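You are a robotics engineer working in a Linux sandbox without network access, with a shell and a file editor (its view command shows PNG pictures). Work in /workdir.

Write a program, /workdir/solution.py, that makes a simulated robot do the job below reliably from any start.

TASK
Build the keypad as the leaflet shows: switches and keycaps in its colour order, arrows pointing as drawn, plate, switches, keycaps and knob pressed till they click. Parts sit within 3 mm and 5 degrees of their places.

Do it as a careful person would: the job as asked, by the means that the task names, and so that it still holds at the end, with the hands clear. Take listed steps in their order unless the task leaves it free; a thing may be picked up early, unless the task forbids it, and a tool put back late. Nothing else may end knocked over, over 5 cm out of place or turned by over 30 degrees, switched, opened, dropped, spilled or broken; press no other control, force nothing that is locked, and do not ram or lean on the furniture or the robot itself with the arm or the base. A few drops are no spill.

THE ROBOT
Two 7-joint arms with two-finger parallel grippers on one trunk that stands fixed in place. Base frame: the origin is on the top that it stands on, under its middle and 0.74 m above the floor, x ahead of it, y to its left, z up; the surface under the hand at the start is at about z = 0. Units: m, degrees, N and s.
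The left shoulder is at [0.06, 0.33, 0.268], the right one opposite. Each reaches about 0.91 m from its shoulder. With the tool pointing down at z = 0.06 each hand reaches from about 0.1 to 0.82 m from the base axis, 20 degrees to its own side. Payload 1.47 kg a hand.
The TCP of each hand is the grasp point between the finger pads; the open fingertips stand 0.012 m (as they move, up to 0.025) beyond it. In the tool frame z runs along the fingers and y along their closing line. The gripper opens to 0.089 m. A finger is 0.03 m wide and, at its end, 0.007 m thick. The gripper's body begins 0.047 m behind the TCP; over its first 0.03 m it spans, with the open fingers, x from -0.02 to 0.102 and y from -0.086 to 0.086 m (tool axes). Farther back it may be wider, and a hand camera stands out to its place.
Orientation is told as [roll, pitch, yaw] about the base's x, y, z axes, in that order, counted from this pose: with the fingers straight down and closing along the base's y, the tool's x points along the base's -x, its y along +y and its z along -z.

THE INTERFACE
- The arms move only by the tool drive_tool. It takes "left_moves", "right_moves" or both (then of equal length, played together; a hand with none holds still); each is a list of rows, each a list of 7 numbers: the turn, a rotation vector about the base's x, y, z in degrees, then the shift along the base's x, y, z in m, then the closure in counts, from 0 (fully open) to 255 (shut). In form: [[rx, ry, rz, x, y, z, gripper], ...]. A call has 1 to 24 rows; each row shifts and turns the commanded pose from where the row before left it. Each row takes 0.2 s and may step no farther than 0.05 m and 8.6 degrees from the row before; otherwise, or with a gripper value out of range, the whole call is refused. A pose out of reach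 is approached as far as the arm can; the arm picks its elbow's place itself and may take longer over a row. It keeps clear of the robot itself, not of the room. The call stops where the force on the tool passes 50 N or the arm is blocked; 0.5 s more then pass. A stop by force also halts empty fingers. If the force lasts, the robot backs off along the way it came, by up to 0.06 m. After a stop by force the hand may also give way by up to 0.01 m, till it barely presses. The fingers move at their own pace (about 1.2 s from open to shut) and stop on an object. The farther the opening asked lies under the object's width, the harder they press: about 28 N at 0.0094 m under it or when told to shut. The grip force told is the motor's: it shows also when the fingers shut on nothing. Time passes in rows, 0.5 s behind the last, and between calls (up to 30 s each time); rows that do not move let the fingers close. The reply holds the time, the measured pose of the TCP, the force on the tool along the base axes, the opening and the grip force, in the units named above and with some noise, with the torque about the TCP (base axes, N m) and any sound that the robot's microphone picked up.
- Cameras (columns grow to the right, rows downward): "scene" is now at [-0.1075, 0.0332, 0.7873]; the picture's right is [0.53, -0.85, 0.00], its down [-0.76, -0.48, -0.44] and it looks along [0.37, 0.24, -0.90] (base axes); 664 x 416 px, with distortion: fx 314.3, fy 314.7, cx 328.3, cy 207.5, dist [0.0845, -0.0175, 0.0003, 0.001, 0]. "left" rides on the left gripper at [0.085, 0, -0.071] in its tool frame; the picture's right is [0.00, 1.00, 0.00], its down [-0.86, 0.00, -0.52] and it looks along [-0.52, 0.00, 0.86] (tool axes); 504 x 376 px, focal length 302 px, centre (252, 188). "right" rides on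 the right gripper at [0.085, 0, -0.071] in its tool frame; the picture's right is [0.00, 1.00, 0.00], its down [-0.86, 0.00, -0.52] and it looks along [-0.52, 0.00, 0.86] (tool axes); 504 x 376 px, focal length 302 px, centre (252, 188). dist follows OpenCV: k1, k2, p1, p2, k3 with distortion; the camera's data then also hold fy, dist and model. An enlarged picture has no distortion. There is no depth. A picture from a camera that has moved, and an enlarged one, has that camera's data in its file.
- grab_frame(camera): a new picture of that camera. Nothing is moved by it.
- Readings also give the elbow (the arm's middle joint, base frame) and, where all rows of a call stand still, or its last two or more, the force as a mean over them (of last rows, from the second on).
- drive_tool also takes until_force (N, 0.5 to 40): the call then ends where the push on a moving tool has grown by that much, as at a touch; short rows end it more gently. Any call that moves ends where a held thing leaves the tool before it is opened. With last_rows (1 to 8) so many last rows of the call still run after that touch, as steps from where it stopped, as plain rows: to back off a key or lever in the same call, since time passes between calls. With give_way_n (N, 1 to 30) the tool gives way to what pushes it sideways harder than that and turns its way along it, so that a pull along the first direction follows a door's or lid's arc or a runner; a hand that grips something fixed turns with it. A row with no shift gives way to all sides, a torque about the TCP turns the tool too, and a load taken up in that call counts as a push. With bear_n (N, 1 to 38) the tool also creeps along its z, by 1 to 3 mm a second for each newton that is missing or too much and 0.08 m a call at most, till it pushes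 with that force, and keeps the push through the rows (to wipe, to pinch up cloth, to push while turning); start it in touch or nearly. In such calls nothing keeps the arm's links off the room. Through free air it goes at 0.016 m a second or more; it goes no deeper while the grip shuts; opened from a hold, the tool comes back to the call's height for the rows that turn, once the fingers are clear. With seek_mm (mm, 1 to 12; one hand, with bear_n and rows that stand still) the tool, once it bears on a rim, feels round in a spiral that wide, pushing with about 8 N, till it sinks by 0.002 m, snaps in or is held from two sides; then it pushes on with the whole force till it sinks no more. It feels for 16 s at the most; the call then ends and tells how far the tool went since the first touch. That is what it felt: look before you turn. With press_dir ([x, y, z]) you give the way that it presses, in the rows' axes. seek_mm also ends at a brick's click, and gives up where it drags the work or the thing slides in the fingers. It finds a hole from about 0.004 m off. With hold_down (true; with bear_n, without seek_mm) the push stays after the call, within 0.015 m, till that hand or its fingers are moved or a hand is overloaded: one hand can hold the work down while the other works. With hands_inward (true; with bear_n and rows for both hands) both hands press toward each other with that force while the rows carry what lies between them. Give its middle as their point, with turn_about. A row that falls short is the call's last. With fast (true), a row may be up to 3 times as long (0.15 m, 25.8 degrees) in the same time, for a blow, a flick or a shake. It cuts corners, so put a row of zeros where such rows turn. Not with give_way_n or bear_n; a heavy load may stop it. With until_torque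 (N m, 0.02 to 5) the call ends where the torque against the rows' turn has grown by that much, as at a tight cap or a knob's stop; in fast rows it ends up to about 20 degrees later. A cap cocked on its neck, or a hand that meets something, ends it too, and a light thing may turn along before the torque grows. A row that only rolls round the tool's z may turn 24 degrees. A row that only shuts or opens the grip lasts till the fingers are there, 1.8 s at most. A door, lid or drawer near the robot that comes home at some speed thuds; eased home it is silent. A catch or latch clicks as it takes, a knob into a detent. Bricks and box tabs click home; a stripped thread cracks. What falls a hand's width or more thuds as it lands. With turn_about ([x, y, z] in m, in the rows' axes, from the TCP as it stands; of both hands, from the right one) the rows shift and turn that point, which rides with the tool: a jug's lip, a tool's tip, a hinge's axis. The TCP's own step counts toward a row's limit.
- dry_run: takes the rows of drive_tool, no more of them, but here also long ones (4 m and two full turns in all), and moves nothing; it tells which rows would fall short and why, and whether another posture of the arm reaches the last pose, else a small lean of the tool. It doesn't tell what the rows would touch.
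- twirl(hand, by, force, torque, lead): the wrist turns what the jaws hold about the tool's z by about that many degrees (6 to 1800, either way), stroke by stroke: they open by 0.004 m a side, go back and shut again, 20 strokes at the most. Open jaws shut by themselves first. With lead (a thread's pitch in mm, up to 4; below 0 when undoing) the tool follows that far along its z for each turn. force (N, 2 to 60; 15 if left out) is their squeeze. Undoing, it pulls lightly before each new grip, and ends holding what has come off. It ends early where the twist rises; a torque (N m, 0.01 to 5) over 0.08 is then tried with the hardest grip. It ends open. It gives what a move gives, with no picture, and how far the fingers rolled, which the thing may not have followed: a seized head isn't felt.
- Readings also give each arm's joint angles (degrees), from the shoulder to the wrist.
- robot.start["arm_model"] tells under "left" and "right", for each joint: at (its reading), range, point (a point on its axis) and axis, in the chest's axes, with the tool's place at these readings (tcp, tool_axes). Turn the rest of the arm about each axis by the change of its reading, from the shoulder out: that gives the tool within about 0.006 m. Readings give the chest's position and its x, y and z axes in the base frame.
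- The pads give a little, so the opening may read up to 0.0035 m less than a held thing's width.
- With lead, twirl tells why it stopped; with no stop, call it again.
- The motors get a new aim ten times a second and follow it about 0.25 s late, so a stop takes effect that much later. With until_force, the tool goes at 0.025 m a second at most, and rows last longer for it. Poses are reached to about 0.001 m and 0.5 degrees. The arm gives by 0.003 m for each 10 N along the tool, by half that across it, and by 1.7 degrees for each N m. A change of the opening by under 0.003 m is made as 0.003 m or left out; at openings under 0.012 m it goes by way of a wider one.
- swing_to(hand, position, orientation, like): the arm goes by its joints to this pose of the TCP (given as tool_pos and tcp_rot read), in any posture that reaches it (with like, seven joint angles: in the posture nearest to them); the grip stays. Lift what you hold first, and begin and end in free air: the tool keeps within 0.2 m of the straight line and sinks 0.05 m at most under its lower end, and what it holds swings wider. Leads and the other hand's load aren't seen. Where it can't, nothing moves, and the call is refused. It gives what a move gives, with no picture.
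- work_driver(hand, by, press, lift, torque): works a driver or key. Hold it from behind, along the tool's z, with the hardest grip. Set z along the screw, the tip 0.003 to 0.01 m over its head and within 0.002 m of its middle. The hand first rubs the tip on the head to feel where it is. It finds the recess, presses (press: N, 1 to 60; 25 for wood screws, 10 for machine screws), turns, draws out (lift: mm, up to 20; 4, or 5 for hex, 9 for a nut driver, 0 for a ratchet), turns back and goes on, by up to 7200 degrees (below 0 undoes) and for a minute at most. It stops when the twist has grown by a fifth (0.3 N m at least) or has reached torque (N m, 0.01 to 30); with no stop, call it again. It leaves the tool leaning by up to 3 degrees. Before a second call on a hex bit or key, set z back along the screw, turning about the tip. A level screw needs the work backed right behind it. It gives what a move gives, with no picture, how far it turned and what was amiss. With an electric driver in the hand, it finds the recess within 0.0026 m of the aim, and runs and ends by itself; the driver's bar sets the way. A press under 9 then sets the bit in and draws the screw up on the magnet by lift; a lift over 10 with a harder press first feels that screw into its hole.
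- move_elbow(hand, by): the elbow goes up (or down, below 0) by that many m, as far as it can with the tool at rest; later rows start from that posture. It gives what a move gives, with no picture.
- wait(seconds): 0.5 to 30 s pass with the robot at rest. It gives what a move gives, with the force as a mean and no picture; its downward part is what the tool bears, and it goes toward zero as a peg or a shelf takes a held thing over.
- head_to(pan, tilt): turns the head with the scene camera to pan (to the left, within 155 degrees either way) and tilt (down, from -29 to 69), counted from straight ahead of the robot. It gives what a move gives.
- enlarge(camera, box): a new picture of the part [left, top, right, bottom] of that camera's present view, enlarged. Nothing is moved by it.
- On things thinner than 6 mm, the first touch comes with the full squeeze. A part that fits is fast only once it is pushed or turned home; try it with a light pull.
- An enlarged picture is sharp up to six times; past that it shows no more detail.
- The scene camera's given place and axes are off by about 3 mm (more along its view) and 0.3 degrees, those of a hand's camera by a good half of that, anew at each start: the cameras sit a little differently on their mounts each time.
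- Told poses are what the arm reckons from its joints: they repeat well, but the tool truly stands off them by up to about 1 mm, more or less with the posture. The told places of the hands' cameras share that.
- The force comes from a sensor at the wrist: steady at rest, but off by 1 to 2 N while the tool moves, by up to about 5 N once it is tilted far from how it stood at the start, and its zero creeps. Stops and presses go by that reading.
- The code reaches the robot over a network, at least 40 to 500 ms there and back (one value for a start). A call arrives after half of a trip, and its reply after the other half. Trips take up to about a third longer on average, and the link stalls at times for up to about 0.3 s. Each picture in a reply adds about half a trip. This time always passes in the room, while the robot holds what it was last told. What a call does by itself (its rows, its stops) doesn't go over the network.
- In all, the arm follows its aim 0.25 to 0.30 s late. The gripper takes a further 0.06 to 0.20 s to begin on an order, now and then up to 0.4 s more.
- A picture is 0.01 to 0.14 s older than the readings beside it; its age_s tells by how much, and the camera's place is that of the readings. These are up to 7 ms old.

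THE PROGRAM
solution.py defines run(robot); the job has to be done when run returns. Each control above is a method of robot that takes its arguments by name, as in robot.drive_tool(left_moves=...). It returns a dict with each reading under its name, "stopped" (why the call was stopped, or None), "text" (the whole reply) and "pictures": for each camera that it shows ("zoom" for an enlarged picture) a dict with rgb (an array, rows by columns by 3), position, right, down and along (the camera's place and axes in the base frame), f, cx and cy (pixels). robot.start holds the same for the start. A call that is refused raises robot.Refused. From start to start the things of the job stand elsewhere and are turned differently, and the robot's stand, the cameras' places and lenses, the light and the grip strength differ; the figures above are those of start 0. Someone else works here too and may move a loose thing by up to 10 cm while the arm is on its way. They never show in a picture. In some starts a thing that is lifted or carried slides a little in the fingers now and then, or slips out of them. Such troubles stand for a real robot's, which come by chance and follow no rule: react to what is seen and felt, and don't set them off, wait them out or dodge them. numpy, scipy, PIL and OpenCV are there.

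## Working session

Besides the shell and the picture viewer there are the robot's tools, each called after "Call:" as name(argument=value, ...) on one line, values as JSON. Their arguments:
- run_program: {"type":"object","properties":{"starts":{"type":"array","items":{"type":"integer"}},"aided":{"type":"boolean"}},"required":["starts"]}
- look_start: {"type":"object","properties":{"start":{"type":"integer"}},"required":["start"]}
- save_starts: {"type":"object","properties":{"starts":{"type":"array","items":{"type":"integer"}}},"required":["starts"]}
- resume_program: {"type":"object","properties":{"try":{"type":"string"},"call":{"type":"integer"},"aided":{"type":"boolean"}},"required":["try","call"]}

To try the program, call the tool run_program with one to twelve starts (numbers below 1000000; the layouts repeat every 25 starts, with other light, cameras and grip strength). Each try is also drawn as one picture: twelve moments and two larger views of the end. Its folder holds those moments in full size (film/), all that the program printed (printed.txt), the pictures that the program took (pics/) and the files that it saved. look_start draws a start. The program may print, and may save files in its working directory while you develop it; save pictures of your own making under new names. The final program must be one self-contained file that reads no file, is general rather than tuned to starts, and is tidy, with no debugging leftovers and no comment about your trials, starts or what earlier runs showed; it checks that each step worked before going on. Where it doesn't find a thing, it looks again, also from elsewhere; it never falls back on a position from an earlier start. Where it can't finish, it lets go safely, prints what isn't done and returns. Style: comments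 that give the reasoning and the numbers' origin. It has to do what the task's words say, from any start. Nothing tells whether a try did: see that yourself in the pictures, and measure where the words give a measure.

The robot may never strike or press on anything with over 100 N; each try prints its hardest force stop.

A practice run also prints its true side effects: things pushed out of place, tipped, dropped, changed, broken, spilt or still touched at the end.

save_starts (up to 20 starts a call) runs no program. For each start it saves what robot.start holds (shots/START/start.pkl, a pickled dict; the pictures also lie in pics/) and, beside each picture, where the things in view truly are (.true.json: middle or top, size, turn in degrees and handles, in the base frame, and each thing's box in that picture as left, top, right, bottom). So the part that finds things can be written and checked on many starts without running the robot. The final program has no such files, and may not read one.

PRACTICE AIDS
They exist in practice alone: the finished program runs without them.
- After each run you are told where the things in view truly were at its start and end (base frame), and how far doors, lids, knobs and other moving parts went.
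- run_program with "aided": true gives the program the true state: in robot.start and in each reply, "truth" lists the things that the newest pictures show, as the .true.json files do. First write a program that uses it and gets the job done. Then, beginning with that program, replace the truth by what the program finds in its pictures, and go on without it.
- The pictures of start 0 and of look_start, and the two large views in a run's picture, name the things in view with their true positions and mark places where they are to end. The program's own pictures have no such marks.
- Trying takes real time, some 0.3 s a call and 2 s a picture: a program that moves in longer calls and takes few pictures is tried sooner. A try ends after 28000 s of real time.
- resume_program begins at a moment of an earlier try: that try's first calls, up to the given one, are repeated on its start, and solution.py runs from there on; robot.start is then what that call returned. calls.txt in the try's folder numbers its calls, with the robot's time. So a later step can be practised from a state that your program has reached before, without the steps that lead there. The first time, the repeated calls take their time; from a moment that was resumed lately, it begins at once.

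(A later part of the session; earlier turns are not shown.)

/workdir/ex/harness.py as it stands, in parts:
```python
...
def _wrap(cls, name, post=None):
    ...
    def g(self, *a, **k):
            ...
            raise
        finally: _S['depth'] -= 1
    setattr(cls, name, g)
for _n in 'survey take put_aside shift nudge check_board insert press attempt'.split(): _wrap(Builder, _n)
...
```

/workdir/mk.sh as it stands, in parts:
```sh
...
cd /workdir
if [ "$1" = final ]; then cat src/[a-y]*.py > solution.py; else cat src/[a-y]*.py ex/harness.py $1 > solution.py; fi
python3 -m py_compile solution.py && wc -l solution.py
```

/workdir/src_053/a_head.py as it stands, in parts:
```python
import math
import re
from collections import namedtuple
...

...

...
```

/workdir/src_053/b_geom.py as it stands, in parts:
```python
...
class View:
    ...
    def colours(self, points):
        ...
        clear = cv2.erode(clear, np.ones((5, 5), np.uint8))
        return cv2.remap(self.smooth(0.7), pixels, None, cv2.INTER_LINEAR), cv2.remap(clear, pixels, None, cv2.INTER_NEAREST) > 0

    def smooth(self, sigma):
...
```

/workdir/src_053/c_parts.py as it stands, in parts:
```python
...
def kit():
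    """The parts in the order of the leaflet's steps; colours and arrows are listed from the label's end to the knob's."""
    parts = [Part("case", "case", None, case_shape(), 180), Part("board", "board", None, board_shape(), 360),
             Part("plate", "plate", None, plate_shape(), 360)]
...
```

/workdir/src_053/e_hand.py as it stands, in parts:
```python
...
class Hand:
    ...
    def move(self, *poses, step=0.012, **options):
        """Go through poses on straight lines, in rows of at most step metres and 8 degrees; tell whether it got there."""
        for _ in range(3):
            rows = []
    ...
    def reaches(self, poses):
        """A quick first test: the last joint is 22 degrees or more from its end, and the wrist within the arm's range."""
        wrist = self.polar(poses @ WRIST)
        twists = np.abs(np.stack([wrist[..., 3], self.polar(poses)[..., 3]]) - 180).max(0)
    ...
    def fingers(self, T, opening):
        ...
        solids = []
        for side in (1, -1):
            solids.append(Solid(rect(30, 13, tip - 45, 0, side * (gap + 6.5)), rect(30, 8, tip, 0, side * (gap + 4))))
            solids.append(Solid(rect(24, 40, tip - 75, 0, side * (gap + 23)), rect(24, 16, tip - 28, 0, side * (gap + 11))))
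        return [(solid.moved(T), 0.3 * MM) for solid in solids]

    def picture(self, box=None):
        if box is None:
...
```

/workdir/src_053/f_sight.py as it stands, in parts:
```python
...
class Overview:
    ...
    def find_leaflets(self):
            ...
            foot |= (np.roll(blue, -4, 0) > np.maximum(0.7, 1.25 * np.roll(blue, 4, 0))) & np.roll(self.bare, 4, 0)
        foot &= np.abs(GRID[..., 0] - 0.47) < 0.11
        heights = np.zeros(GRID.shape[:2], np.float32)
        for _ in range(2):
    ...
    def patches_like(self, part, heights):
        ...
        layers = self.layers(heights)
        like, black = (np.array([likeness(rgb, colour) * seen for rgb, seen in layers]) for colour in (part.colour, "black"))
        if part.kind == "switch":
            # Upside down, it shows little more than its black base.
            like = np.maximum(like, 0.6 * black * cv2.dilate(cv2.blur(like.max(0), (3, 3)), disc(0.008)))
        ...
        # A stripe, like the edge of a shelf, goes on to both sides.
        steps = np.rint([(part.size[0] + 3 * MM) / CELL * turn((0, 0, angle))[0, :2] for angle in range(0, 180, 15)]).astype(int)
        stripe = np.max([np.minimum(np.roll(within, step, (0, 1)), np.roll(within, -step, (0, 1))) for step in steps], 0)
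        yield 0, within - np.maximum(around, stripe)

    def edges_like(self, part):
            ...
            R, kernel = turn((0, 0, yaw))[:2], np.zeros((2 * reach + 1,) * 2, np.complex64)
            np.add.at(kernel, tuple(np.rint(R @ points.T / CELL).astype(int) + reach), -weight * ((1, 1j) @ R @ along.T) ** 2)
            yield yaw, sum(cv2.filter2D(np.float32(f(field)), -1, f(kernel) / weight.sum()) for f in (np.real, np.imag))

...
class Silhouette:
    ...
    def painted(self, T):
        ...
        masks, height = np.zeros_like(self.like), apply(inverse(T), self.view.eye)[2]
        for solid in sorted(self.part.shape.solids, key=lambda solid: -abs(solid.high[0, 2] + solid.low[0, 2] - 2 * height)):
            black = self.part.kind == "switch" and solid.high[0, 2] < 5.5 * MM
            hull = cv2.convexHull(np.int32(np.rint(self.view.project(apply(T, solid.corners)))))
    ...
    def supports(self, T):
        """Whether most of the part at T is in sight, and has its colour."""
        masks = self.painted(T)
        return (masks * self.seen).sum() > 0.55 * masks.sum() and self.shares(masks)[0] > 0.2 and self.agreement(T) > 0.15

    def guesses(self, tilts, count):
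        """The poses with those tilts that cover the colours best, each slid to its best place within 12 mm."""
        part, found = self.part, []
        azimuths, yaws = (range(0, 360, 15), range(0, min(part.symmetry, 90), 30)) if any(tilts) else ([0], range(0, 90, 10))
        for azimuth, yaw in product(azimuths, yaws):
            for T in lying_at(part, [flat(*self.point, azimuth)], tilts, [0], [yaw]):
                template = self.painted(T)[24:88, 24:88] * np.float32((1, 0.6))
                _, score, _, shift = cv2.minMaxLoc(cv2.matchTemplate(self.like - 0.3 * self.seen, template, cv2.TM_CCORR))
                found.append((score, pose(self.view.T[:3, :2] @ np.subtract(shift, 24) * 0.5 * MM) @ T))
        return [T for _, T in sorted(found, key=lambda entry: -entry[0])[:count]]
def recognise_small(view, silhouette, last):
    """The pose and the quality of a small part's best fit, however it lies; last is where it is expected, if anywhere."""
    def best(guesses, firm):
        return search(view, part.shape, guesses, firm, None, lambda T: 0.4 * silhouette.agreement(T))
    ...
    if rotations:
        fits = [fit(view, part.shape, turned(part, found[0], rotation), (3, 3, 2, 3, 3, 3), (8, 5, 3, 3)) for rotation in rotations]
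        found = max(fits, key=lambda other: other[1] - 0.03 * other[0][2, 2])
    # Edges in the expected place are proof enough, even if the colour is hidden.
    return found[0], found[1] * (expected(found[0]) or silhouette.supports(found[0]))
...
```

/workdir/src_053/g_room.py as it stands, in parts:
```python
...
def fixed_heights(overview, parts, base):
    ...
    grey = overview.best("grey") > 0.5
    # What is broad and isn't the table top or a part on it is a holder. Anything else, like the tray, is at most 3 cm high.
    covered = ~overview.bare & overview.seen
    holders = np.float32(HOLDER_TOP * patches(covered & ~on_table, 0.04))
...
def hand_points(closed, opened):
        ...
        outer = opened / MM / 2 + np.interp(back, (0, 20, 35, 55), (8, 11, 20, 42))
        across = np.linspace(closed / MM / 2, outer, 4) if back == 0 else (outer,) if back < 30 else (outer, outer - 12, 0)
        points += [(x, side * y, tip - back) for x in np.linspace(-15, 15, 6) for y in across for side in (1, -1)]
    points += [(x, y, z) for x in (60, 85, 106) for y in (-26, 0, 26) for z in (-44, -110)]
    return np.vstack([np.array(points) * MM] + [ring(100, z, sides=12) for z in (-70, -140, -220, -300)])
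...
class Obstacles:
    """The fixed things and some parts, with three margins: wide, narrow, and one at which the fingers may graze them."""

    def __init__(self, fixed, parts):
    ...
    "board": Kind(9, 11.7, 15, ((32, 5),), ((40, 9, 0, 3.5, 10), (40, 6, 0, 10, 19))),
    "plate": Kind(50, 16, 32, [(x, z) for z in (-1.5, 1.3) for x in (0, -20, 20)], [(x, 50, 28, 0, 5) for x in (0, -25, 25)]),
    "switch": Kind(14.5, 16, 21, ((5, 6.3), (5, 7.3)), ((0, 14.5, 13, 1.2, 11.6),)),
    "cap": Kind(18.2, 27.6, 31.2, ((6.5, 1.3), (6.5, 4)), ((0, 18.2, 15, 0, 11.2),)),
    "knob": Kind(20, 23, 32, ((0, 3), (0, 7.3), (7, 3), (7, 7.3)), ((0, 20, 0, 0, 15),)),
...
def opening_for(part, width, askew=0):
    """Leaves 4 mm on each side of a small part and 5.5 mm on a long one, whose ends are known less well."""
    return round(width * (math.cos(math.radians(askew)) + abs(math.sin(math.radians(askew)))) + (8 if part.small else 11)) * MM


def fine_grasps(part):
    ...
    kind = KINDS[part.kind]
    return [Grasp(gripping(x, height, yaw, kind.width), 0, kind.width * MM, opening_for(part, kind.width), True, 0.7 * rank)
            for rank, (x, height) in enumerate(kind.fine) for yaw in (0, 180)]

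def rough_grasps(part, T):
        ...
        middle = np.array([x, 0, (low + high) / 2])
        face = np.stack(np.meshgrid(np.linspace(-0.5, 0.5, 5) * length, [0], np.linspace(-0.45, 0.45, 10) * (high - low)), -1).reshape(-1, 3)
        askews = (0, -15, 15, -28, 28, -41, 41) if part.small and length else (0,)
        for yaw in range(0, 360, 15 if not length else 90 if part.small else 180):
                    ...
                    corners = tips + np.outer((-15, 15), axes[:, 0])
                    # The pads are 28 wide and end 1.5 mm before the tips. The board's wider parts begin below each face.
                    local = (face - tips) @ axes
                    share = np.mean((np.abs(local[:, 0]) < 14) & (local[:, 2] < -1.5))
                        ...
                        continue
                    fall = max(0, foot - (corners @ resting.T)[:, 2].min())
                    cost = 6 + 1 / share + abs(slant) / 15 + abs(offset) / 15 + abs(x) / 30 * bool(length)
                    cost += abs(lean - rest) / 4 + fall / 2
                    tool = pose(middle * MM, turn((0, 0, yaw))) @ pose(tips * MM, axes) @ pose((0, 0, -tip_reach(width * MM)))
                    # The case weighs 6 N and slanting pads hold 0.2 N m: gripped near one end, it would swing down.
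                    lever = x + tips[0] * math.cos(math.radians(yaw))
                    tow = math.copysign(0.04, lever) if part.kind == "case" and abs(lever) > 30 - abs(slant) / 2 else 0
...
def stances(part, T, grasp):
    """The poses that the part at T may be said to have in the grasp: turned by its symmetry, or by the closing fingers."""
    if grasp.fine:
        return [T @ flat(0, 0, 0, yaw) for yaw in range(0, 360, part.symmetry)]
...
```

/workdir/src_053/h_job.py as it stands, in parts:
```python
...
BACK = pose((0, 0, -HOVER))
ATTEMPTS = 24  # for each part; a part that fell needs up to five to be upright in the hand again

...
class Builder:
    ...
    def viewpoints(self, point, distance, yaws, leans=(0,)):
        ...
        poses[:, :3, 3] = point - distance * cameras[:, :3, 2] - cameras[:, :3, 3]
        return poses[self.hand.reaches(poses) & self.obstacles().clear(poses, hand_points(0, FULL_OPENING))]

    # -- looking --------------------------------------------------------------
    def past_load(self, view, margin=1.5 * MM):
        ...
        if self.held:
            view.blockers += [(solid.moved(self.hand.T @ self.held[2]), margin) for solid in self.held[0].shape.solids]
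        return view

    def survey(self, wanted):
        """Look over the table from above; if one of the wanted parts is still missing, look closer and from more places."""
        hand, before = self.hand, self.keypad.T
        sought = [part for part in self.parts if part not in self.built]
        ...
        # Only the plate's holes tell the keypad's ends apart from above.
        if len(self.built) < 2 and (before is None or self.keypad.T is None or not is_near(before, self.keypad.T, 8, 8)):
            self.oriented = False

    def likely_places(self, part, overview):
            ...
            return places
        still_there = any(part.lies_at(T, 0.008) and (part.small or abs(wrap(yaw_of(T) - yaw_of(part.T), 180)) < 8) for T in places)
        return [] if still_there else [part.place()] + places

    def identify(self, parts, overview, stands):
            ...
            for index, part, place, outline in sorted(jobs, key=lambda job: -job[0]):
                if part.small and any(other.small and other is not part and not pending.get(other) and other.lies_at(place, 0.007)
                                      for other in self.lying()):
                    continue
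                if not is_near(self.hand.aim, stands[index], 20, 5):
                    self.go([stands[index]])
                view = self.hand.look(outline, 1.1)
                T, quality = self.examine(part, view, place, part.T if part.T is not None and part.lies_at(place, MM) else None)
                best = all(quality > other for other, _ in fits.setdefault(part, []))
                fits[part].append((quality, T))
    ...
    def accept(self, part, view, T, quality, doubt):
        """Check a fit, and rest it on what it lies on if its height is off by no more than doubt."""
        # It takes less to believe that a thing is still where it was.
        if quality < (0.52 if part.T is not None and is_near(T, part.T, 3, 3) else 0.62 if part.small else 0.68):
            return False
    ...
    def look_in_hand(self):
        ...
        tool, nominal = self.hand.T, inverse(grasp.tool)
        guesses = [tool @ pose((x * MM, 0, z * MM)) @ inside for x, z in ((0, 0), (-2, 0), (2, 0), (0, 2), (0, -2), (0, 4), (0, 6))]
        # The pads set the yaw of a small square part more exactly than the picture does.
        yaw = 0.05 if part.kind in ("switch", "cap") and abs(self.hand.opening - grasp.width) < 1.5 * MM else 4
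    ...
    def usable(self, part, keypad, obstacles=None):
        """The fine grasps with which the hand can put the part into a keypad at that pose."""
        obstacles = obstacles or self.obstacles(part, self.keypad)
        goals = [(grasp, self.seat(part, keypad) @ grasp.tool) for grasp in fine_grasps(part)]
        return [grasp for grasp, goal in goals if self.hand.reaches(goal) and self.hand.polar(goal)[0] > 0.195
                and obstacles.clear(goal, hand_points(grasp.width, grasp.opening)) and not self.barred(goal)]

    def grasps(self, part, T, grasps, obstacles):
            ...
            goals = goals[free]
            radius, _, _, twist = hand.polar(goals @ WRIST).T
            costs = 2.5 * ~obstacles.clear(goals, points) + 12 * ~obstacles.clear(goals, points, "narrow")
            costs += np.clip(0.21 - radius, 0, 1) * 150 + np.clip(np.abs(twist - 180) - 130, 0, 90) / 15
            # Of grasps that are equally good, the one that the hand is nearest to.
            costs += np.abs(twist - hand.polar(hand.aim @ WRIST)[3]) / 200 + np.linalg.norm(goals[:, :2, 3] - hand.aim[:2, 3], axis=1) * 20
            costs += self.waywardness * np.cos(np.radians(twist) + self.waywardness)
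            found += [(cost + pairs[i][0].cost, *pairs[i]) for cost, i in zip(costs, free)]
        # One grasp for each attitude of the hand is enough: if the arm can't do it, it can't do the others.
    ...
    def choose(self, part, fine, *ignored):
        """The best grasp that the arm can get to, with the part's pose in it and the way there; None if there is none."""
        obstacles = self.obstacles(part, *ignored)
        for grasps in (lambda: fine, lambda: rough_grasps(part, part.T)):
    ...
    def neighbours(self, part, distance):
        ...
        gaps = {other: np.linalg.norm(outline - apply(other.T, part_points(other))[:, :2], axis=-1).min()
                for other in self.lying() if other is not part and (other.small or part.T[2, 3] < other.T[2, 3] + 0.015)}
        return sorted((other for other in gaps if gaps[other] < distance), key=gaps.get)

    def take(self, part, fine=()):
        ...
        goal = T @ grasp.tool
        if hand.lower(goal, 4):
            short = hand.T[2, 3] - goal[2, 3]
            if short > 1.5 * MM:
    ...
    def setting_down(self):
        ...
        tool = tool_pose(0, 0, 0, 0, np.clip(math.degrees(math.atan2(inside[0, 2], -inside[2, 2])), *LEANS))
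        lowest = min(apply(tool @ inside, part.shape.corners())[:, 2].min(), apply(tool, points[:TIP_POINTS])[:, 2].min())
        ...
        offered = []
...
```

```bash
cd /workdir && cat > tidy1.py <<'EOF'
import re
def sub(f, old, new):
    p = 'src/' + f; s = open(p).read()
    assert s.count(old) == 1, (f, s.count(old), old)
    open(p, 'w').write(s.replace(old, new))

sub('a_head.py', 'import math\n', '''"""Build the four-key keypad of the leaflet: board, plate, four switches, four keycaps, knob.

The left hand does the work with its own camera. It looks over the table from above, tells each part by its colour
and by fitting its known shape to enlarged pictures, and measures part and seat again in one view before putting it
in. A part counts as built in when it has clicked and is seen in its place. Whatever lies awkwardly, has been moved
or has fallen is found again and set down in a free place from where it can be taken properly.
"""

import math
''')

sub('b_geom.py', '''        return cv2.remap(self.smooth(0.7), pixels, None, cv2.INTER_LINEAR), cv2.remap(clear, pixels, None, cv2.INTER_NEAREST) > 0
''', '''        rgb = cv2.remap(self.smooth(0.7), pixels, None, cv2.INTER_LINEAR)
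        return rgb, cv2.remap(clear, pixels, None, cv2.INTER_NEAREST) > 0
''')
sub('c_parts.py', '''    """The parts in the order of the leaflet's steps; colours and arrows are listed from the label's end to the knob's."""
''', '''    """The parts in the order of the leaflet's steps, with its colours and arrows from the label's end to the knob's."""
''')
sub('e_hand.py', '''        """Go through poses on straight lines, in rows of at most step metres and 8 degrees; tell whether it got there."""
''', '''        """Go through poses on straight lines, in rows of at most step metres and 8 degrees; True if it got there."""
''')
sub('e_hand.py', '''        """A quick first test: the last joint is 22 degrees or more from its end, and the wrist within the arm's range."""
''', '''        """A quick first test: the last joint stays 22 degrees from its end, and the wrist within the arm's range."""
''')
sub('e_hand.py', '''        for side in (1, -1):
            solids.append(Solid(rect(30, 13, tip - 45, 0, side * (gap + 6.5)), rect(30, 8, tip, 0, side * (gap + 4))))
            solids.append(Solid(rect(24, 40, tip - 75, 0, side * (gap + 23)), rect(24, 16, tip - 28, 0, side * (gap + 11))))
        return [(solid.moved(T), 0.3 * MM) for solid in solids]
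''', '''        for side in (1, -1):
            finger = rect(30, 13, tip - 45, 0, side * (gap + 6.5)), rect(30, 8, tip, 0, side * (gap + 4))
            links = rect(24, 40, tip - 75, 0, side * (gap + 23)), rect(24, 16, tip - 28, 0, side * (gap + 11))
            solids += [Solid(*finger), Solid(*links)]
        return [(solid.moved(T), 0.3 * MM) for solid in solids]
''')
sub('f_sight.py', '''        like, black = (np.array([likeness(rgb, colour) * seen for rgb, seen in layers]) for colour in (part.colour, "black"))
''', '''        like, black = (np.array([likeness(rgb, colour) * seen for rgb, seen in layers])
                       for colour in (part.colour, "black"))
''')
sub('f_sight.py', '''        steps = np.rint([(part.size[0] + 3 * MM) / CELL * turn((0, 0, angle))[0, :2] for angle in range(0, 180, 15)]).astype(int)
        stripe = np.max([np.minimum(np.roll(within, step, (0, 1)), np.roll(within, -step, (0, 1))) for step in steps], 0)
''', '''        directions = np.array([turn((0, 0, angle))[0, :2] for angle in range(0, 180, 15)])
        stripe = np.max([np.minimum(np.roll(within, step, (0, 1)), np.roll(within, -step, (0, 1)))
                         for step in np.rint((part.size[0] + 3 * MM) / CELL * directions).astype(int)], 0)
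''')
sub('f_sight.py', '''            np.add.at(kernel, tuple(np.rint(R @ points.T / CELL).astype(int) + reach), -weight * ((1, 1j) @ R @ along.T) ** 2)
''', '''            cells = tuple(np.rint(R @ points.T / CELL).astype(int) + reach)
            np.add.at(kernel, cells, -weight * ((1, 1j) @ R @ along.T) ** 2)
''')
sub('f_sight.py', '''        for solid in sorted(self.part.shape.solids, key=lambda solid: -abs(solid.high[0, 2] + solid.low[0, 2] - 2 * height)):
''', '''        # The solids are stacked, so the farthest from the eye's level is drawn first.
        for solid in sorted(self.part.shape.solids, key=lambda s: -abs(s.high[0, 2] + s.low[0, 2] - 2 * height)):
''')
sub('f_sight.py', '''        """Whether most of the part at T is in sight, and has its colour."""
        masks = self.painted(T)
        return (masks * self.seen).sum() > 0.55 * masks.sum() and self.shares(masks)[0] > 0.2 and self.agreement(T) > 0.15
''', '''        """Whether most of the part at T is in sight, and has its colour."""
        masks = self.painted(T)
        in_sight = (masks * self.seen).sum() > 0.55 * masks.sum()
        return in_sight and self.shares(masks)[0] > 0.2 and self.agreement(T) > 0.15
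''')
sub('f_sight.py', '''        part, found = self.part, []
        azimuths, yaws = (range(0, 360, 15), range(0, min(part.symmetry, 90), 30)) if any(tilts) else ([0], range(0, 90, 10))
''', '''        part, found = self.part, []
        azimuths = range(0, 360, 15) if any(tilts) else [0]
        yaws = range(0, min(part.symmetry, 90), 30) if any(tilts) else range(0, 90, 10)
''')
sub('f_sight.py', '''                _, score, _, shift = cv2.minMaxLoc(cv2.matchTemplate(self.like - 0.3 * self.seen, template, cv2.TM_CCORR))
''', '''                matches = cv2.matchTemplate(self.like - 0.3 * self.seen, template, cv2.TM_CCORR)
                _, score, _, shift = cv2.minMaxLoc(matches)
''')
sub('f_sight.py', '''    """The pose and the quality of a small part's best fit, however it lies; last is where it is expected, if anywhere."""
''', '''    """The pose and the quality of a small part's best fit, however it lies; last is where it is expected, or None."""
''')
sub('f_sight.py', '''        fits = [fit(view, part.shape, turned(part, found[0], rotation), (3, 3, 2, 3, 3, 3), (8, 5, 3, 3)) for rotation in rotations]
''', '''        fits = [fit(view, part.shape, turned(part, found[0], rotation), (3, 3, 2, 3, 3, 3), (8, 5, 3, 3))
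                for rotation in rotations]
''')
sub('g_room.py', '''    # What is broad and isn't the table top or a part on it is a holder. Anything else, like the tray, is at most 3 cm high.
''', '''    # What is broad and neither the table top nor a part on it is a holder. The rest, like the tray, is up to 3 cm high.
''')
sub('g_room.py', '''        across = np.linspace(closed / MM / 2, outer, 4) if back == 0 else (outer,) if back < 30 else (outer, outer - 12, 0)
        points +=''', '''        if back == 0:
            across = np.linspace(closed / MM / 2, outer, 4)
        else:
            across = (outer,) if back < 30 else (outer, outer - 12, 0)
        points +=''')
sub('g_room.py', '''    points += [(x, y, z) for x in (60, 85, 106)''', '''    # Beyond the fingers: the camera, then the gripper's body and the wrist as a cylinder 100 mm across.
    points += [(x, y, z) for x in (60, 85, 106)''')
sub('g_room.py', '''    """The fixed things and some parts, with three margins: wide, narrow, and one at which the fingers may graze them."""
''', '''    """The fixed things and some parts, with three margins: wide, narrow, and one that lets the fingers graze them."""
''')
sub('g_room.py', '''    "plate": Kind(50, 16, 32, [(x, z) for z in (-1.5, 1.3) for x in (0, -20, 20)], [(x, 50, 28, 0, 5) for x in (0, -25, 25)]),
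''', '''    "plate": Kind(50, 16, 32, [(x, z) for z in (-1.5, 1.3) for x in (0, -20, 20)],
                  [(x, 50, 28, 0, 5) for x in (0, -25, 25)]),
''')
sub('g_room.py', '''    return round(width * (math.cos(math.radians(askew)) + abs(math.sin(math.radians(askew)))) + (8 if part.small else 11)) * MM
''', '''    across = width * (math.cos(math.radians(askew)) + abs(math.sin(math.radians(askew))))
    return round(across + (8 if part.small else 11)) * MM
''')
sub('g_room.py', '''    return [Grasp(gripping(x, height, yaw, kind.width), 0, kind.width * MM, opening_for(part, kind.width), True, 0.7 * rank)
''', '''    opening = opening_for(part, kind.width)
    return [Grasp(gripping(x, height, yaw, kind.width), 0, kind.width * MM, opening, True, 0.7 * rank)
''')
sub('g_room.py', '''        face = np.stack(np.meshgrid(np.linspace(-0.5, 0.5, 5) * length, [0], np.linspace(-0.45, 0.45, 10) * (high - low)), -1).reshape(-1, 3)
''', '''        along, upward = np.linspace(-0.5, 0.5, 5) * length, np.linspace(-0.45, 0.45, 10) * (high - low)
        face = np.stack(np.meshgrid(along, [0], upward), -1).reshape(-1, 3)
''')
sub('g_room.py', '''                    # The pads are 28 wide and end 1.5 mm before the tips. The board's wider parts begin below each face.
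''', '''                    # The pads are 28 wide and end 1.5 mm before the tips. Below each of its faces the board widens.
''')
sub('g_room.py', '''                    tool = pose(middle * MM, turn((0, 0, yaw))) @ pose(tips * MM, axes) @ pose((0, 0, -tip_reach(width * MM)))
''', '''                    tool = pose(middle * MM, turn((0, 0, yaw))) @ pose(tips * MM, axes)
                    tool = tool @ pose((0, 0, -tip_reach(width * MM)))
''')
sub('g_room.py', '''    """The poses that the part at T may be said to have in the grasp: turned by its symmetry, or by the closing fingers."""
''', '''    """The poses that the part at T may be said to have in the grasp: turned by its symmetry or by the fingers."""
''')
sub('h_job.py', '''        return poses[self.hand.reaches(poses) & self.obstacles().clear(poses, hand_points(0, FULL_OPENING))]
''', '''        return poses[self.hand.reaches(poses) & self.obstacles().clear(poses, hand_points(0, FULL_OPENING))]
''')
sub('h_job.py', '''            view.blockers += [(solid.moved(self.hand.T @ self.held[2]), margin) for solid in self.held[0].shape.solids]
''', '''            view.blockers += [(solid.moved(self.hand.T @ self.held[2]), margin) for solid in self.held[0].shape.solids]
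''')
sub('h_job.py', '''        """Look over the table from above; if one of the wanted parts is still missing, look closer and from more places."""
''', '''        """Look over the table from above; while a wanted part is still missing, look closer and from more places."""
''')
sub('h_job.py', '''        if len(self.built) < 2 and (before is None or self.keypad.T is None or not is_near(before, self.keypad.T, 8, 8)):
            self.oriented = False
''', '''        stayed = before is not None and self.keypad.T is not None and is_near(before, self.keypad.T, 8, 8)
        if len(self.built) < 2 and not stayed:
            self.oriented = False
''')
sub('h_job.py', '''        still_there = any(part.lies_at(T, 0.008) and (part.small or abs(wrap(yaw_of(T) - yaw_of(part.T), 180)) < 8) for T in places)
''', '''        still_there = any(part.lies_at(T, 0.008) and (part.small or abs(wrap(yaw_of(T) - yaw_of(part.T), 180)) < 8)
                          for T in places)
''')
sub('h_job.py', '''                if part.small and any(other.small and other is not part and not pending.get(other) and other.lies_at(place, 0.007)
                                      for other in self.lying()):
                    continue
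''', '''                settled = [other for other in self.lying() if other is not part and not pending.get(other)]
                if part.small and any(other.small and other.lies_at(place, 0.007) for other in settled):
                    continue
''')
sub('h_job.py', '''                T, quality = self.examine(part, view, place, part.T if part.T is not None and part.lies_at(place, MM) else None)
''', '''                last = part.T if part.T is not None and part.lies_at(place, MM) else None
                T, quality = self.examine(part, view, place, last)
''')
sub('h_job.py', '''        guesses = [tool @ pose((x * MM, 0, z * MM)) @ inside for x, z in ((0, 0), (-2, 0), (2, 0), (0, 2), (0, -2), (0, 4), (0, 6))]
''', '''        slips = ((0, 0), (-2, 0), (2, 0), (0, 2), (0, -2), (0, 4), (0, 6))
        guesses = [tool @ pose((x * MM, 0, z * MM)) @ inside for x, z in slips]
''')
sub('h_job.py', '''            costs += np.abs(twist - hand.polar(hand.aim @ WRIST)[3]) / 200 + np.linalg.norm(goals[:, :2, 3] - hand.aim[:2, 3], axis=1) * 20
''', '''            costs += np.abs(twist - hand.polar(hand.aim @ WRIST)[3]) / 200
            costs += np.linalg.norm(goals[:, :2, 3] - hand.aim[:2, 3], axis=1) * 20
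''')
sub('h_job.py', '''        """The best grasp that the arm can get to, with the part's pose in it and the way there; None if there is none."""
''', '''        """The best grasp that the arm can get to, with the part's pose in it and the way there; or None."""
''')
sub('h_job.py', '''                for other in self.lying() if other is not part and (other.small or part.T[2, 3] < other.T[2, 3] + 0.015)}
''', '''                for other in self.lying()
                if other is not part and (other.small or part.T[2, 3] < other.T[2, 3] + 0.015)}
''')
sub('h_job.py', '''        lowest = min(apply(tool @ inside, part.shape.corners())[:, 2].min(), apply(tool, points[:TIP_POINTS])[:, 2].min())
''', '''        lowest = np.vstack([apply(tool @ inside, part.shape.corners()), apply(tool, points[:TIP_POINTS])])[:, 2].min()
''')
sub('h_job.py', '''        offered = []
        for choosy in (True, False):''', '''
        def suits(T):
            return self.workable(T) if part is self.keypad else self.grasps(part, T @ lying, wanted, obstacles)

        offered = []
        for choosy in (True, False):''')
sub('h_job.py', '''                    if not choosy or (self.workable(T) if part is self.keypad else self.grasps(part, T @ lying, wanted, obstacles)):
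''', '''                    if not choosy or suits(T):
''')
sub('h_job.py', '''        if grasp.tow:
            hand.lower(''', '''        if grasp.tow:
            # Sliding and swinging the case round takes up to 10 N, so only a larger force means that it has met something.
            hand.lower(''')
sub('h_job.py', '''            # The shut fingertips, 30 by 16 mm, come down 4 mm behind the part, about level with the middle of that side.
''', '''            # The shut fingertips, 30 by 16 mm, come down 4 mm behind the part, level with the middle of that side.
''')
sub('h_job.py', '''                shares[half_turn] = np.mean(likeness(rgb * self.gains / (rgb * self.gains).mean(-1, keepdims=True), "label"))
''', '''                rgb = rgb * self.gains
                shares[half_turn] = np.mean(likeness(rgb / rgb.mean(-1, keepdims=True), "label"))
''')
sub('h_job.py', '''        """Measure the keypad right below the held part. Both are seen by the same camera, whose own errors then cancel."""
''', '''        """Measure the keypad right below the held part. Both are seen by one camera, whose own errors then cancel."""
''')
sub('h_job.py', '''        """Nothing holds the board before the plate is on, so a plate that fell or didn't go in may have knocked it out."""
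''', '''        """Nothing holds the board till the plate is on, so a plate that fell or jammed may have knocked it out."""
''')
sub('h_job.py', '''            if keypad.T is None and part.T is not None and part not in self.built and part.T[2, 3] > 0.011 and self.built:
                if np.linalg.norm(part.T[:2, 3] - keypad.lost) < 0.06:
''', '''            if keypad.T is None and self.built and part.T is not None and part not in self.built:
                if part.T[2, 3] > 0.011 and np.linalg.norm(part.T[:2, 3] - keypad.lost) < 0.06:
''')
EOF
python3 tidy1.py && awk 'length($0) > 120 { print FILENAME":"FNR": "length($0)": "$0 }' src/*.py; grep -n "until_force\|16)" src/h_job.py | head; grep -n -i -e "force" runs/052_start34/log.txt | head; grep -n "stopped" runs/052_start34/log.txt runs/053_start*/log.txt | grep -v "push on" | head
```

```text
src/h_job.py:498: 123:             # Sliding and swinging the case round takes up to 10 N, so only a larger force means that it has met something.
499:            hand.lower(pose(grasp.tow * part.T[:3, 0]) @ raised(hand.aim, MM), 16)
607:            hand.move(raised(goal, -3 * MM), step=1.5 * MM, until_force=4)
659:        hand.move(raised(home, -2 * MM), step=1.5 * MM, until_force=4)
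37:[  59     96]       stopped: stopped in row 2 (left hand): the force on the tool changed by as much [0.1465, 0.1696, 0.027] [-0.6, -0.4, -0.3]
50:[  74    118]       stopped: stopped in row 20 (left hand): the force on the tool changed by as muc [0.2183, 0.09, 0.029] [0.0, 0.0, -6.3]
69:[ 104    150]     stopped: stopped in row 7 (left hand): the force on the tool changed by as much [0.2195, 0.1263, 0.0409] [-0.6, 0.7, 1.7]
runs/052_start34/log.txt:37:[  59     96]       stopped: stopped in row 2 (left hand): the force on the tool changed by as much [0.1465, 0.1696, 0.027] [-0.6, -0.4, -0.3]
runs/052_start34/log.txt:50:[  74    118]       stopped: stopped in row 20 (left hand): the force on the tool changed by as muc [0.2183, 0.09, 0.029] [0.0, 0.0, -6.3]
runs/052_start34/log.txt:69:[ 104    150]     stopped: stopped in row 7 (left hand): the force on the tool changed by as much [0.2195, 0.1263, 0.0409] [-0.6, 0.7, 1.7]
runs/053_start54/log.txt:31:[  67    106]     stopped: stopped in row 7 (left hand): the force on the tool changed by as much [0.3312, 0.2355, 0.0409] [-0.1, -0.1, 0.8]
runs/053_start54/log.txt:51:[  90    135]     stopped: stopped in row 11 (left hand): the force on the tool changed by as muc [0.3115, 0.2101, 0.0423] [-0.2, 0.1, 0.8]
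runs/053_start54/log.txt:56:[  92    149]       stopped: stopped in row 2 (left hand): it sank and bears again, or is held from [0.307, 0.2157, 0.0374] [0.2, -0.6, 0.7]
runs/053_start54/log.txt:61:[  97    157]     stopped: stopped in row 12 (left hand): the force on the tool changed by as muc [0.3077, 0.2157, 0.0466] [-0.3, 0.0, 1.2]
runs/053_start54/log.txt:76:[ 122    194]     stopped: stopped in row 20 (left hand): the force on the tool changed by as muc [0.1199, 0.0803, 0.0303] [0.0, -0.3, 0.6]
runs/053_start54/log.txt:91:[ 141    222]     stopped: stopped in row 7 (left hand): the force on the tool changed by as much [0.281, 0.1847, 0.0481] [0.2, -0.3, 0.0]
runs/053_start54/log.txt:96:[ 146    228]     stopped: stopped in row 7 (left hand): the force on the tool changed by as much [0.2815, 0.1842, 0.0569] [0.0, -0.2, 0.5]
```

```bash
cd /workdir && cat > tidy2.py <<'EOF'
def sub(f, old, new):
    p = 'src/' + f; s = open(p).read()
    assert s.count(old) == 1, (f, s.count(old), old)
    open(p, 'w').write(s.replace(old, new))
H = 'h_job.py'
sub(H, '''            # Sliding and swinging the case round takes up to 10 N, so only a larger force means that it has met something.
''', '''            # The case's 6 N and the sensor's error with a leaning tool (5 N) must not pass for an obstacle.
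''')
sub(H, '''        snaps, rest = hand.snaps, hand.force
        hand.move(raised(home, -2 * MM), step=1.5 * MM, until_force=4)
        for _ in range(24):
            push = hand.force - rest
            if hand''', '''        snaps, rest = hand.snaps, hand.force
        hand.move(raised(home, -2 * MM), step=1.5 * MM, until_force=TOUCH)
        for _ in range(24):
            push = hand.force - rest
            # Push fits take up to about 35 N, and at 50 N the robot stops by itself.
            if hand''')
sub(H, '''            hand.move(raised(goal, -3 * MM), step=1.5 * MM, until_force=4)
''', '''            hand.move(raised(goal, -3 * MM), step=1.5 * MM, until_force=TOUCH)
''')
sub(H, '''        if hand.lower(goal, 4):
''', '''        if hand.lower(goal, TOUCH):
''')
sub(H, '''ATTEMPTS = 24 ''', '''TOUCH = 4  # N, twice the error of the force sensor while the tool moves
ATTEMPTS = 24 ''')
sub(H, '''        # It takes less to believe that a thing is still where it was.
''', '''        # A part in plain sight shows about 0.8 of its edges in their places, a chance fit up to about 0.6. It takes
        # less to believe that a thing is still where it was.
''')
sub(H, '''        """The fine grasps with which the hand can put the part into a keypad at that pose."""
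        obstacles = obstacles or self.obstacles(part, self.keypad)
        goals = [(grasp, self.seat(part, keypad) @ grasp.tool) for grasp in fine_grasps(part)]
''', '''        """The fine grasps with which the hand can put the part into a keypad at that pose."""
        obstacles = obstacles or self.obstacles(part, self.keypad)
        goals = [(grasp, self.seat(part, keypad) @ grasp.tool) for grasp in fine_grasps(part)]
        # The upright tool stays 12 mm farther from the arm's axis than it has to, for seeking and for corrections.
''')
sub(H, '''            radius, _, _, twist = hand.polar(goals @ WRIST).T
            costs = 2.5''', '''            radius, _, _, twist = hand.polar(goals @ WRIST).T
            # Tight places cost more, and so do poses near the ends of the arm's range.
            costs = 2.5''')
sub(H, '''        keypad, shares = self.keypad, {}
        label = ''', '''        keypad, shares = self.keypad, {}
        # The label is on the side wall, from x = -53 to -21 mm; it is looked for on both walls.
        label = ''')
sub(H, '''        half_turn = max((0, 180), key=lambda angle: shares.get(angle, 0.35))
''', '''        # If only one wall can be seen, the label is on the other unless it shows on this one.
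        half_turn = max((0, 180), key=lambda angle: shares.get(angle, 0.35))
''')
sub(H, '''                except Setback as setback:
                    trouble, self.shaken''', '''                except (Setback, self.hand.robot.Refused, ValueError) as setback:
                    # A refused call, or a fit that finds nothing to hold on to, is got over in the same way.
                    trouble, self.shaken''')
sub(H, '''        print(f"Stopped because {trouble}. Not built in:", ", ".join(part.name for part in builder.remaining()))
''', '''        print(f"Stopped: {trouble}. Not built in:", ", ".join(part.name for part in builder.remaining()))
''')
sub('g_room.py', '''                    fall = max(0, foot - (corners @ resting.T)[:, 2].min())
                    cost = 6''', '''                    fall = max(0, foot - (corners @ resting.T)[:, 2].min())
                    # Best are much pad on the face, a square and central hold, and a part that ends level on the table.
                    cost = 6''')
sub('f_sight.py', '''        foot &= np.abs(GRID[..., 0] - 0.47) < 0.11
''', '''        foot &= np.abs(GRID[..., 0] - 0.47) < 0.11  # behind the work place and before the shelves
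''')
EOF
python3 tidy2.py && awk 'length($0) > 120 { print FILENAME":"FNR": "length($0)": "$0 }' src/*.py
cat > astdiff.py <<'EOF'
import ast, glob, sys, difflib
def load(d):
    t = ast.parse(''.join(open(f).read() for f in sorted(glob.glob(d + '/[a-y]*.py'))))
    for n in ast.walk(t):
        if isinstance(n, (ast.Module, ast.FunctionDef, ast.ClassDef)) and ast.get_docstring(n): n.body = n.body[1:] or [ast.Pass()]
    return ast.unparse(t).splitlines()
for l in difflib.unified_diff(load(sys.argv[1]), load('src'), n=0, lineterm=''):
    if not l.startswith('@@'): print(l[:190])
EOF
python3 astdiff.py src_053; ./mk.sh final; grep -h " see " runs/053_start*/log.txt | grep -o "q=[0-9.]* [A-Z]*" | awk '{print substr($1,3,3), $2}' | sort | uniq -c
```

```text
--- 
+++ 
-        return (cv2.remap(self.smooth(0.7), pixels, None, cv2.INTER_LINEAR), cv2.remap(clear, pixels, None, cv2.INTER_NEAREST) > 0)
+        rgb = cv2.remap(self.smooth(0.7), pixels, None, cv2.INTER_LINEAR)
+        return (rgb, cv2.remap(clear, pixels, None, cv2.INTER_NEAREST) > 0)
-            solids.append(Solid(rect(30, 13, tip - 45, 0, side * (gap + 6.5)), rect(30, 8, tip, 0, side * (gap + 4))))
-            solids.append(Solid(rect(24, 40, tip - 75, 0, side * (gap + 23)), rect(24, 16, tip - 28, 0, side * (gap + 11))))
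+            finger = (rect(30, 13, tip - 45, 0, side * (gap + 6.5)), rect(30, 8, tip, 0, side * (gap + 4)))
+            links = (rect(24, 40, tip - 75, 0, side * (gap + 23)), rect(24, 16, tip - 28, 0, side * (gap + 11)))
+            solids += [Solid(*finger), Solid(*links)]
-        steps = np.rint([(part.size[0] + 3 * MM) / CELL * turn((0, 0, angle))[0, :2] for angle in range(0, 180, 15)]).astype(int)
-        stripe = np.max([np.minimum(np.roll(within, step, (0, 1)), np.roll(within, -step, (0, 1))) for step in steps], 0)
+        directions = np.array([turn((0, 0, angle))[0, :2] for angle in range(0, 180, 15)])
+        stripe = np.max([np.minimum(np.roll(within, step, (0, 1)), np.roll(within, -step, (0, 1))) for step in np.rint((part.size[0] + 3 * MM) / CELL * directions).astype(int)], 0)
-            np.add.at(kernel, tuple(np.rint(R @ points.T / CELL).astype(int) + reach), -weight * ((1, 1j) @ R @ along.T) ** 2)
+            cells = tuple(np.rint(R @ points.T / CELL).astype(int) + reach)
+            np.add.at(kernel, cells, -weight * ((1, 1j) @ R @ along.T) ** 2)
-        for solid in sorted(self.part.shape.solids, key=lambda solid: -abs(solid.high[0, 2] + solid.low[0, 2] - 2 * height)):
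+        for solid in sorted(self.part.shape.solids, key=lambda s: -abs(s.high[0, 2] + s.low[0, 2] - 2 * height)):
-        return (masks * self.seen).sum() > 0.55 * masks.sum() and self.shares(masks)[0] > 0.2 and (self.agreement(T) > 0.15)
+        in_sight = (masks * self.seen).sum() > 0.55 * masks.sum()
+        return in_sight and self.shares(masks)[0] > 0.2 and (self.agreement(T) > 0.15)
-        azimuths, yaws = (range(0, 360, 15), range(0, min(part.symmetry, 90), 30)) if any(tilts) else ([0], range(0, 90, 10))
+        azimuths = range(0, 360, 15) if any(tilts) else [0]
+        yaws = range(0, min(part.symmetry, 90), 30) if any(tilts) else range(0, 90, 10)
-                _, score, _, shift = cv2.minMaxLoc(cv2.matchTemplate(self.like - 0.3 * self.seen, template, cv2.TM_CCORR))
+                matches = cv2.matchTemplate(self.like - 0.3 * self.seen, template, cv2.TM_CCORR)
+                _, score, _, shift = cv2.minMaxLoc(matches)
-        across = np.linspace(closed / MM / 2, outer, 4) if back == 0 else (outer,) if back < 30 else (outer, outer - 12, 0)
+        if back == 0:
+            across = np.linspace(closed / MM / 2, outer, 4)
+        else:
+            across = (outer,) if back < 30 else (outer, outer - 12, 0)
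-    return round(width * (math.cos(math.radians(askew)) + abs(math.sin(math.radians(askew)))) + (8 if part.small else 11)) * MM
+    across = width * (math.cos(math.radians(askew)) + abs(math.sin(math.radians(askew))))
+    return round(across + (8 if part.small else 11)) * MM
-    return [Grasp(gripping(x, height, yaw, kind.width), 0, kind.width * MM, opening_for(part, kind.width), True, 0.7 * rank) for rank, (x, height) in enumerate(kind.fine) for yaw in (0, 180
+    opening = opening_for(part, kind.width)
+    return [Grasp(gripping(x, height, yaw, kind.width), 0, kind.width * MM, opening, True, 0.7 * rank) for rank, (x, height) in enumerate(kind.fine) for yaw in (0, 180)]
-        face = np.stack(np.meshgrid(np.linspace(-0.5, 0.5, 5) * length, [0], np.linspace(-0.45, 0.45, 10) * (high - low)), -1).reshape(-1, 3)
+        along, upward = (np.linspace(-0.5, 0.5, 5) * length, np.linspace(-0.45, 0.45, 10) * (high - low))
+        face = np.stack(np.meshgrid(along, [0], upward), -1).reshape(-1, 3)
-                    tool = pose(middle * MM, turn((0, 0, yaw))) @ pose(tips * MM, axes) @ pose((0, 0, -tip_reach(width * MM)))
+                    tool = pose(middle * MM, turn((0, 0, yaw))) @ pose(tips * MM, axes)
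+                    tool = tool @ pose((0, 0, -tip_reach(width * MM)))
+TOUCH = 4
-        if len(self.built) < 2 and (before is None or self.keypad.T is None or (not is_near(before, self.keypad.T, 8, 8))):
+        stayed = before is not None and self.keypad.T is not None and is_near(before, self.keypad.T, 8, 8)
+        if len(self.built) < 2 and (not stayed):
-                if part.small and any((other.small and other is not part and (not pending.get(other)) and other.lies_at(place, 0.007) for other in self.lying())):
+                settled = [other for other in self.lying() if other is not part and (not pending.get(other))]
+                if part.small and any((other.small and other.lies_at(place, 0.007) for other in settled)):
-                T, quality = self.examine(part, view, place, part.T if part.T is not None and part.lies_at(place, MM) else None)
+                last = part.T if part.T is not None and part.lies_at(place, MM) else None
+                T, quality = self.examine(part, view, place, last)
-        guesses = [tool @ pose((x * MM, 0, z * MM)) @ inside for x, z in ((0, 0), (-2, 0), (2, 0), (0, 2), (0, -2), (0, 4), (0, 6))]
+        slips = ((0, 0), (-2, 0), (2, 0), (0, 2), (0, -2), (0, 4), (0, 6))
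+        guesses = [tool @ pose((x * MM, 0, z * MM)) @ inside for x, z in slips]
-            costs += np.abs(twist - hand.polar(hand.aim @ WRIST)[3]) / 200 + np.linalg.norm(goals[:, :2, 3] - hand.aim[:2, 3], axis=1) * 20
+            costs += np.abs(twist - hand.polar(hand.aim @ WRIST)[3]) / 200
+            costs += np.linalg.norm(goals[:, :2, 3] - hand.aim[:2, 3], axis=1) * 20
-        if hand.lower(goal, 4):
+        if hand.lower(goal, TOUCH):
-        lowest = min(apply(tool @ inside, part.shape.corners())[:, 2].min(), apply(tool, points[:TIP_POINTS])[:, 2].min())
+        lowest = np.vstack([apply(tool @ inside, part.shape.corners()), apply(tool, points[:TIP_POINTS])])[:, 2].min()
+
+        def suits(T):
+            return self.workable(T) if part is self.keypad else self.grasps(part, T @ lying, wanted, obstacles)
-                    if not choosy or (self.workable(T) if part is self.keypad else self.grasps(part, T @ lying, wanted, obstacles)):
+                    if not choosy or suits(T):
-                shares[half_turn] = np.mean(likeness(rgb * self.gains / (rgb * self.gains).mean(-1, keepdims=True), 'label'))
+                rgb = rgb * self.gains
+                shares[half_turn] = np.mean(likeness(rgb / rgb.mean(-1, keepdims=True), 'label'))
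-            hand.move(raised(goal, -3 * MM), step=1.5 * MM, until_force=4)
+            hand.move(raised(goal, -3 * MM), step=1.5 * MM, until_force=TOUCH)
-        hand.move(raised(home, -2 * MM), step=1.5 * MM, until_force=4)
+        hand.move(raised(home, -2 * MM), step=1.5 * MM, until_force=TOUCH)
-            if keypad.T is None and part.T is not None and (part not in self.built) and (part.T[2, 3] > 0.011) and self.built:
-                if np.linalg.norm(part.T[:2, 3] - keypad.lost) < 0.06:
+            if keypad.T is None and self.built and (part.T is not None) and (part not in self.built):
+                if part.T[2, 3] > 0.011 and np.linalg.norm(part.T[:2, 3] - keypad.lost) < 0.06:
-                except Setback as setback:
+                except (Setback, self.hand.robot.Refused, ValueError) as setback:
-        print(f'Stopped because {trouble}. Not built in:', ', '.join((part.name for part in builder.remaining())))
+        print(f'Stopped: {trouble}. Not built in:', ', '.join((part.name for part in builder.remaining())))
1962 solution.py
      2 0.0 NO
      1 0.1 NO
      6 0.2 NO
      3 0.3 NO
      1 0.4 NO
      2 0.5 NO
     12 0.7 OK
    193 0.8 OK
    222 0.9 OK
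      1 1.0 OK
```

```bash
cd /workdir && python3 - <<'EOF'
p='src/h_job.py'; s=open(p).read()
s=s.replace('''        # A part in plain sight shows about 0.8 of its edges in their places, a chance fit up to about 0.6. It takes
''','''        # A part in plain sight shows 0.8 or more of its edges in their places, a chance fit up to about 0.6. It takes
''')
open(p,'w').write(s)
p='ex/harness.py'; s=open(p).read()
s=s.replace('''            raise
        finally: _S['depth'] -= 1''','''            raise
        except ValueError as e:
            if not getattr(e, 'told', 0): P(traceback.format_exc()); e.told = 1
            raise
        finally: _S['depth'] -= 1''')
open(p,'w').write(s)
EOF
./mk.sh
```

```text
2092 solution.py
```

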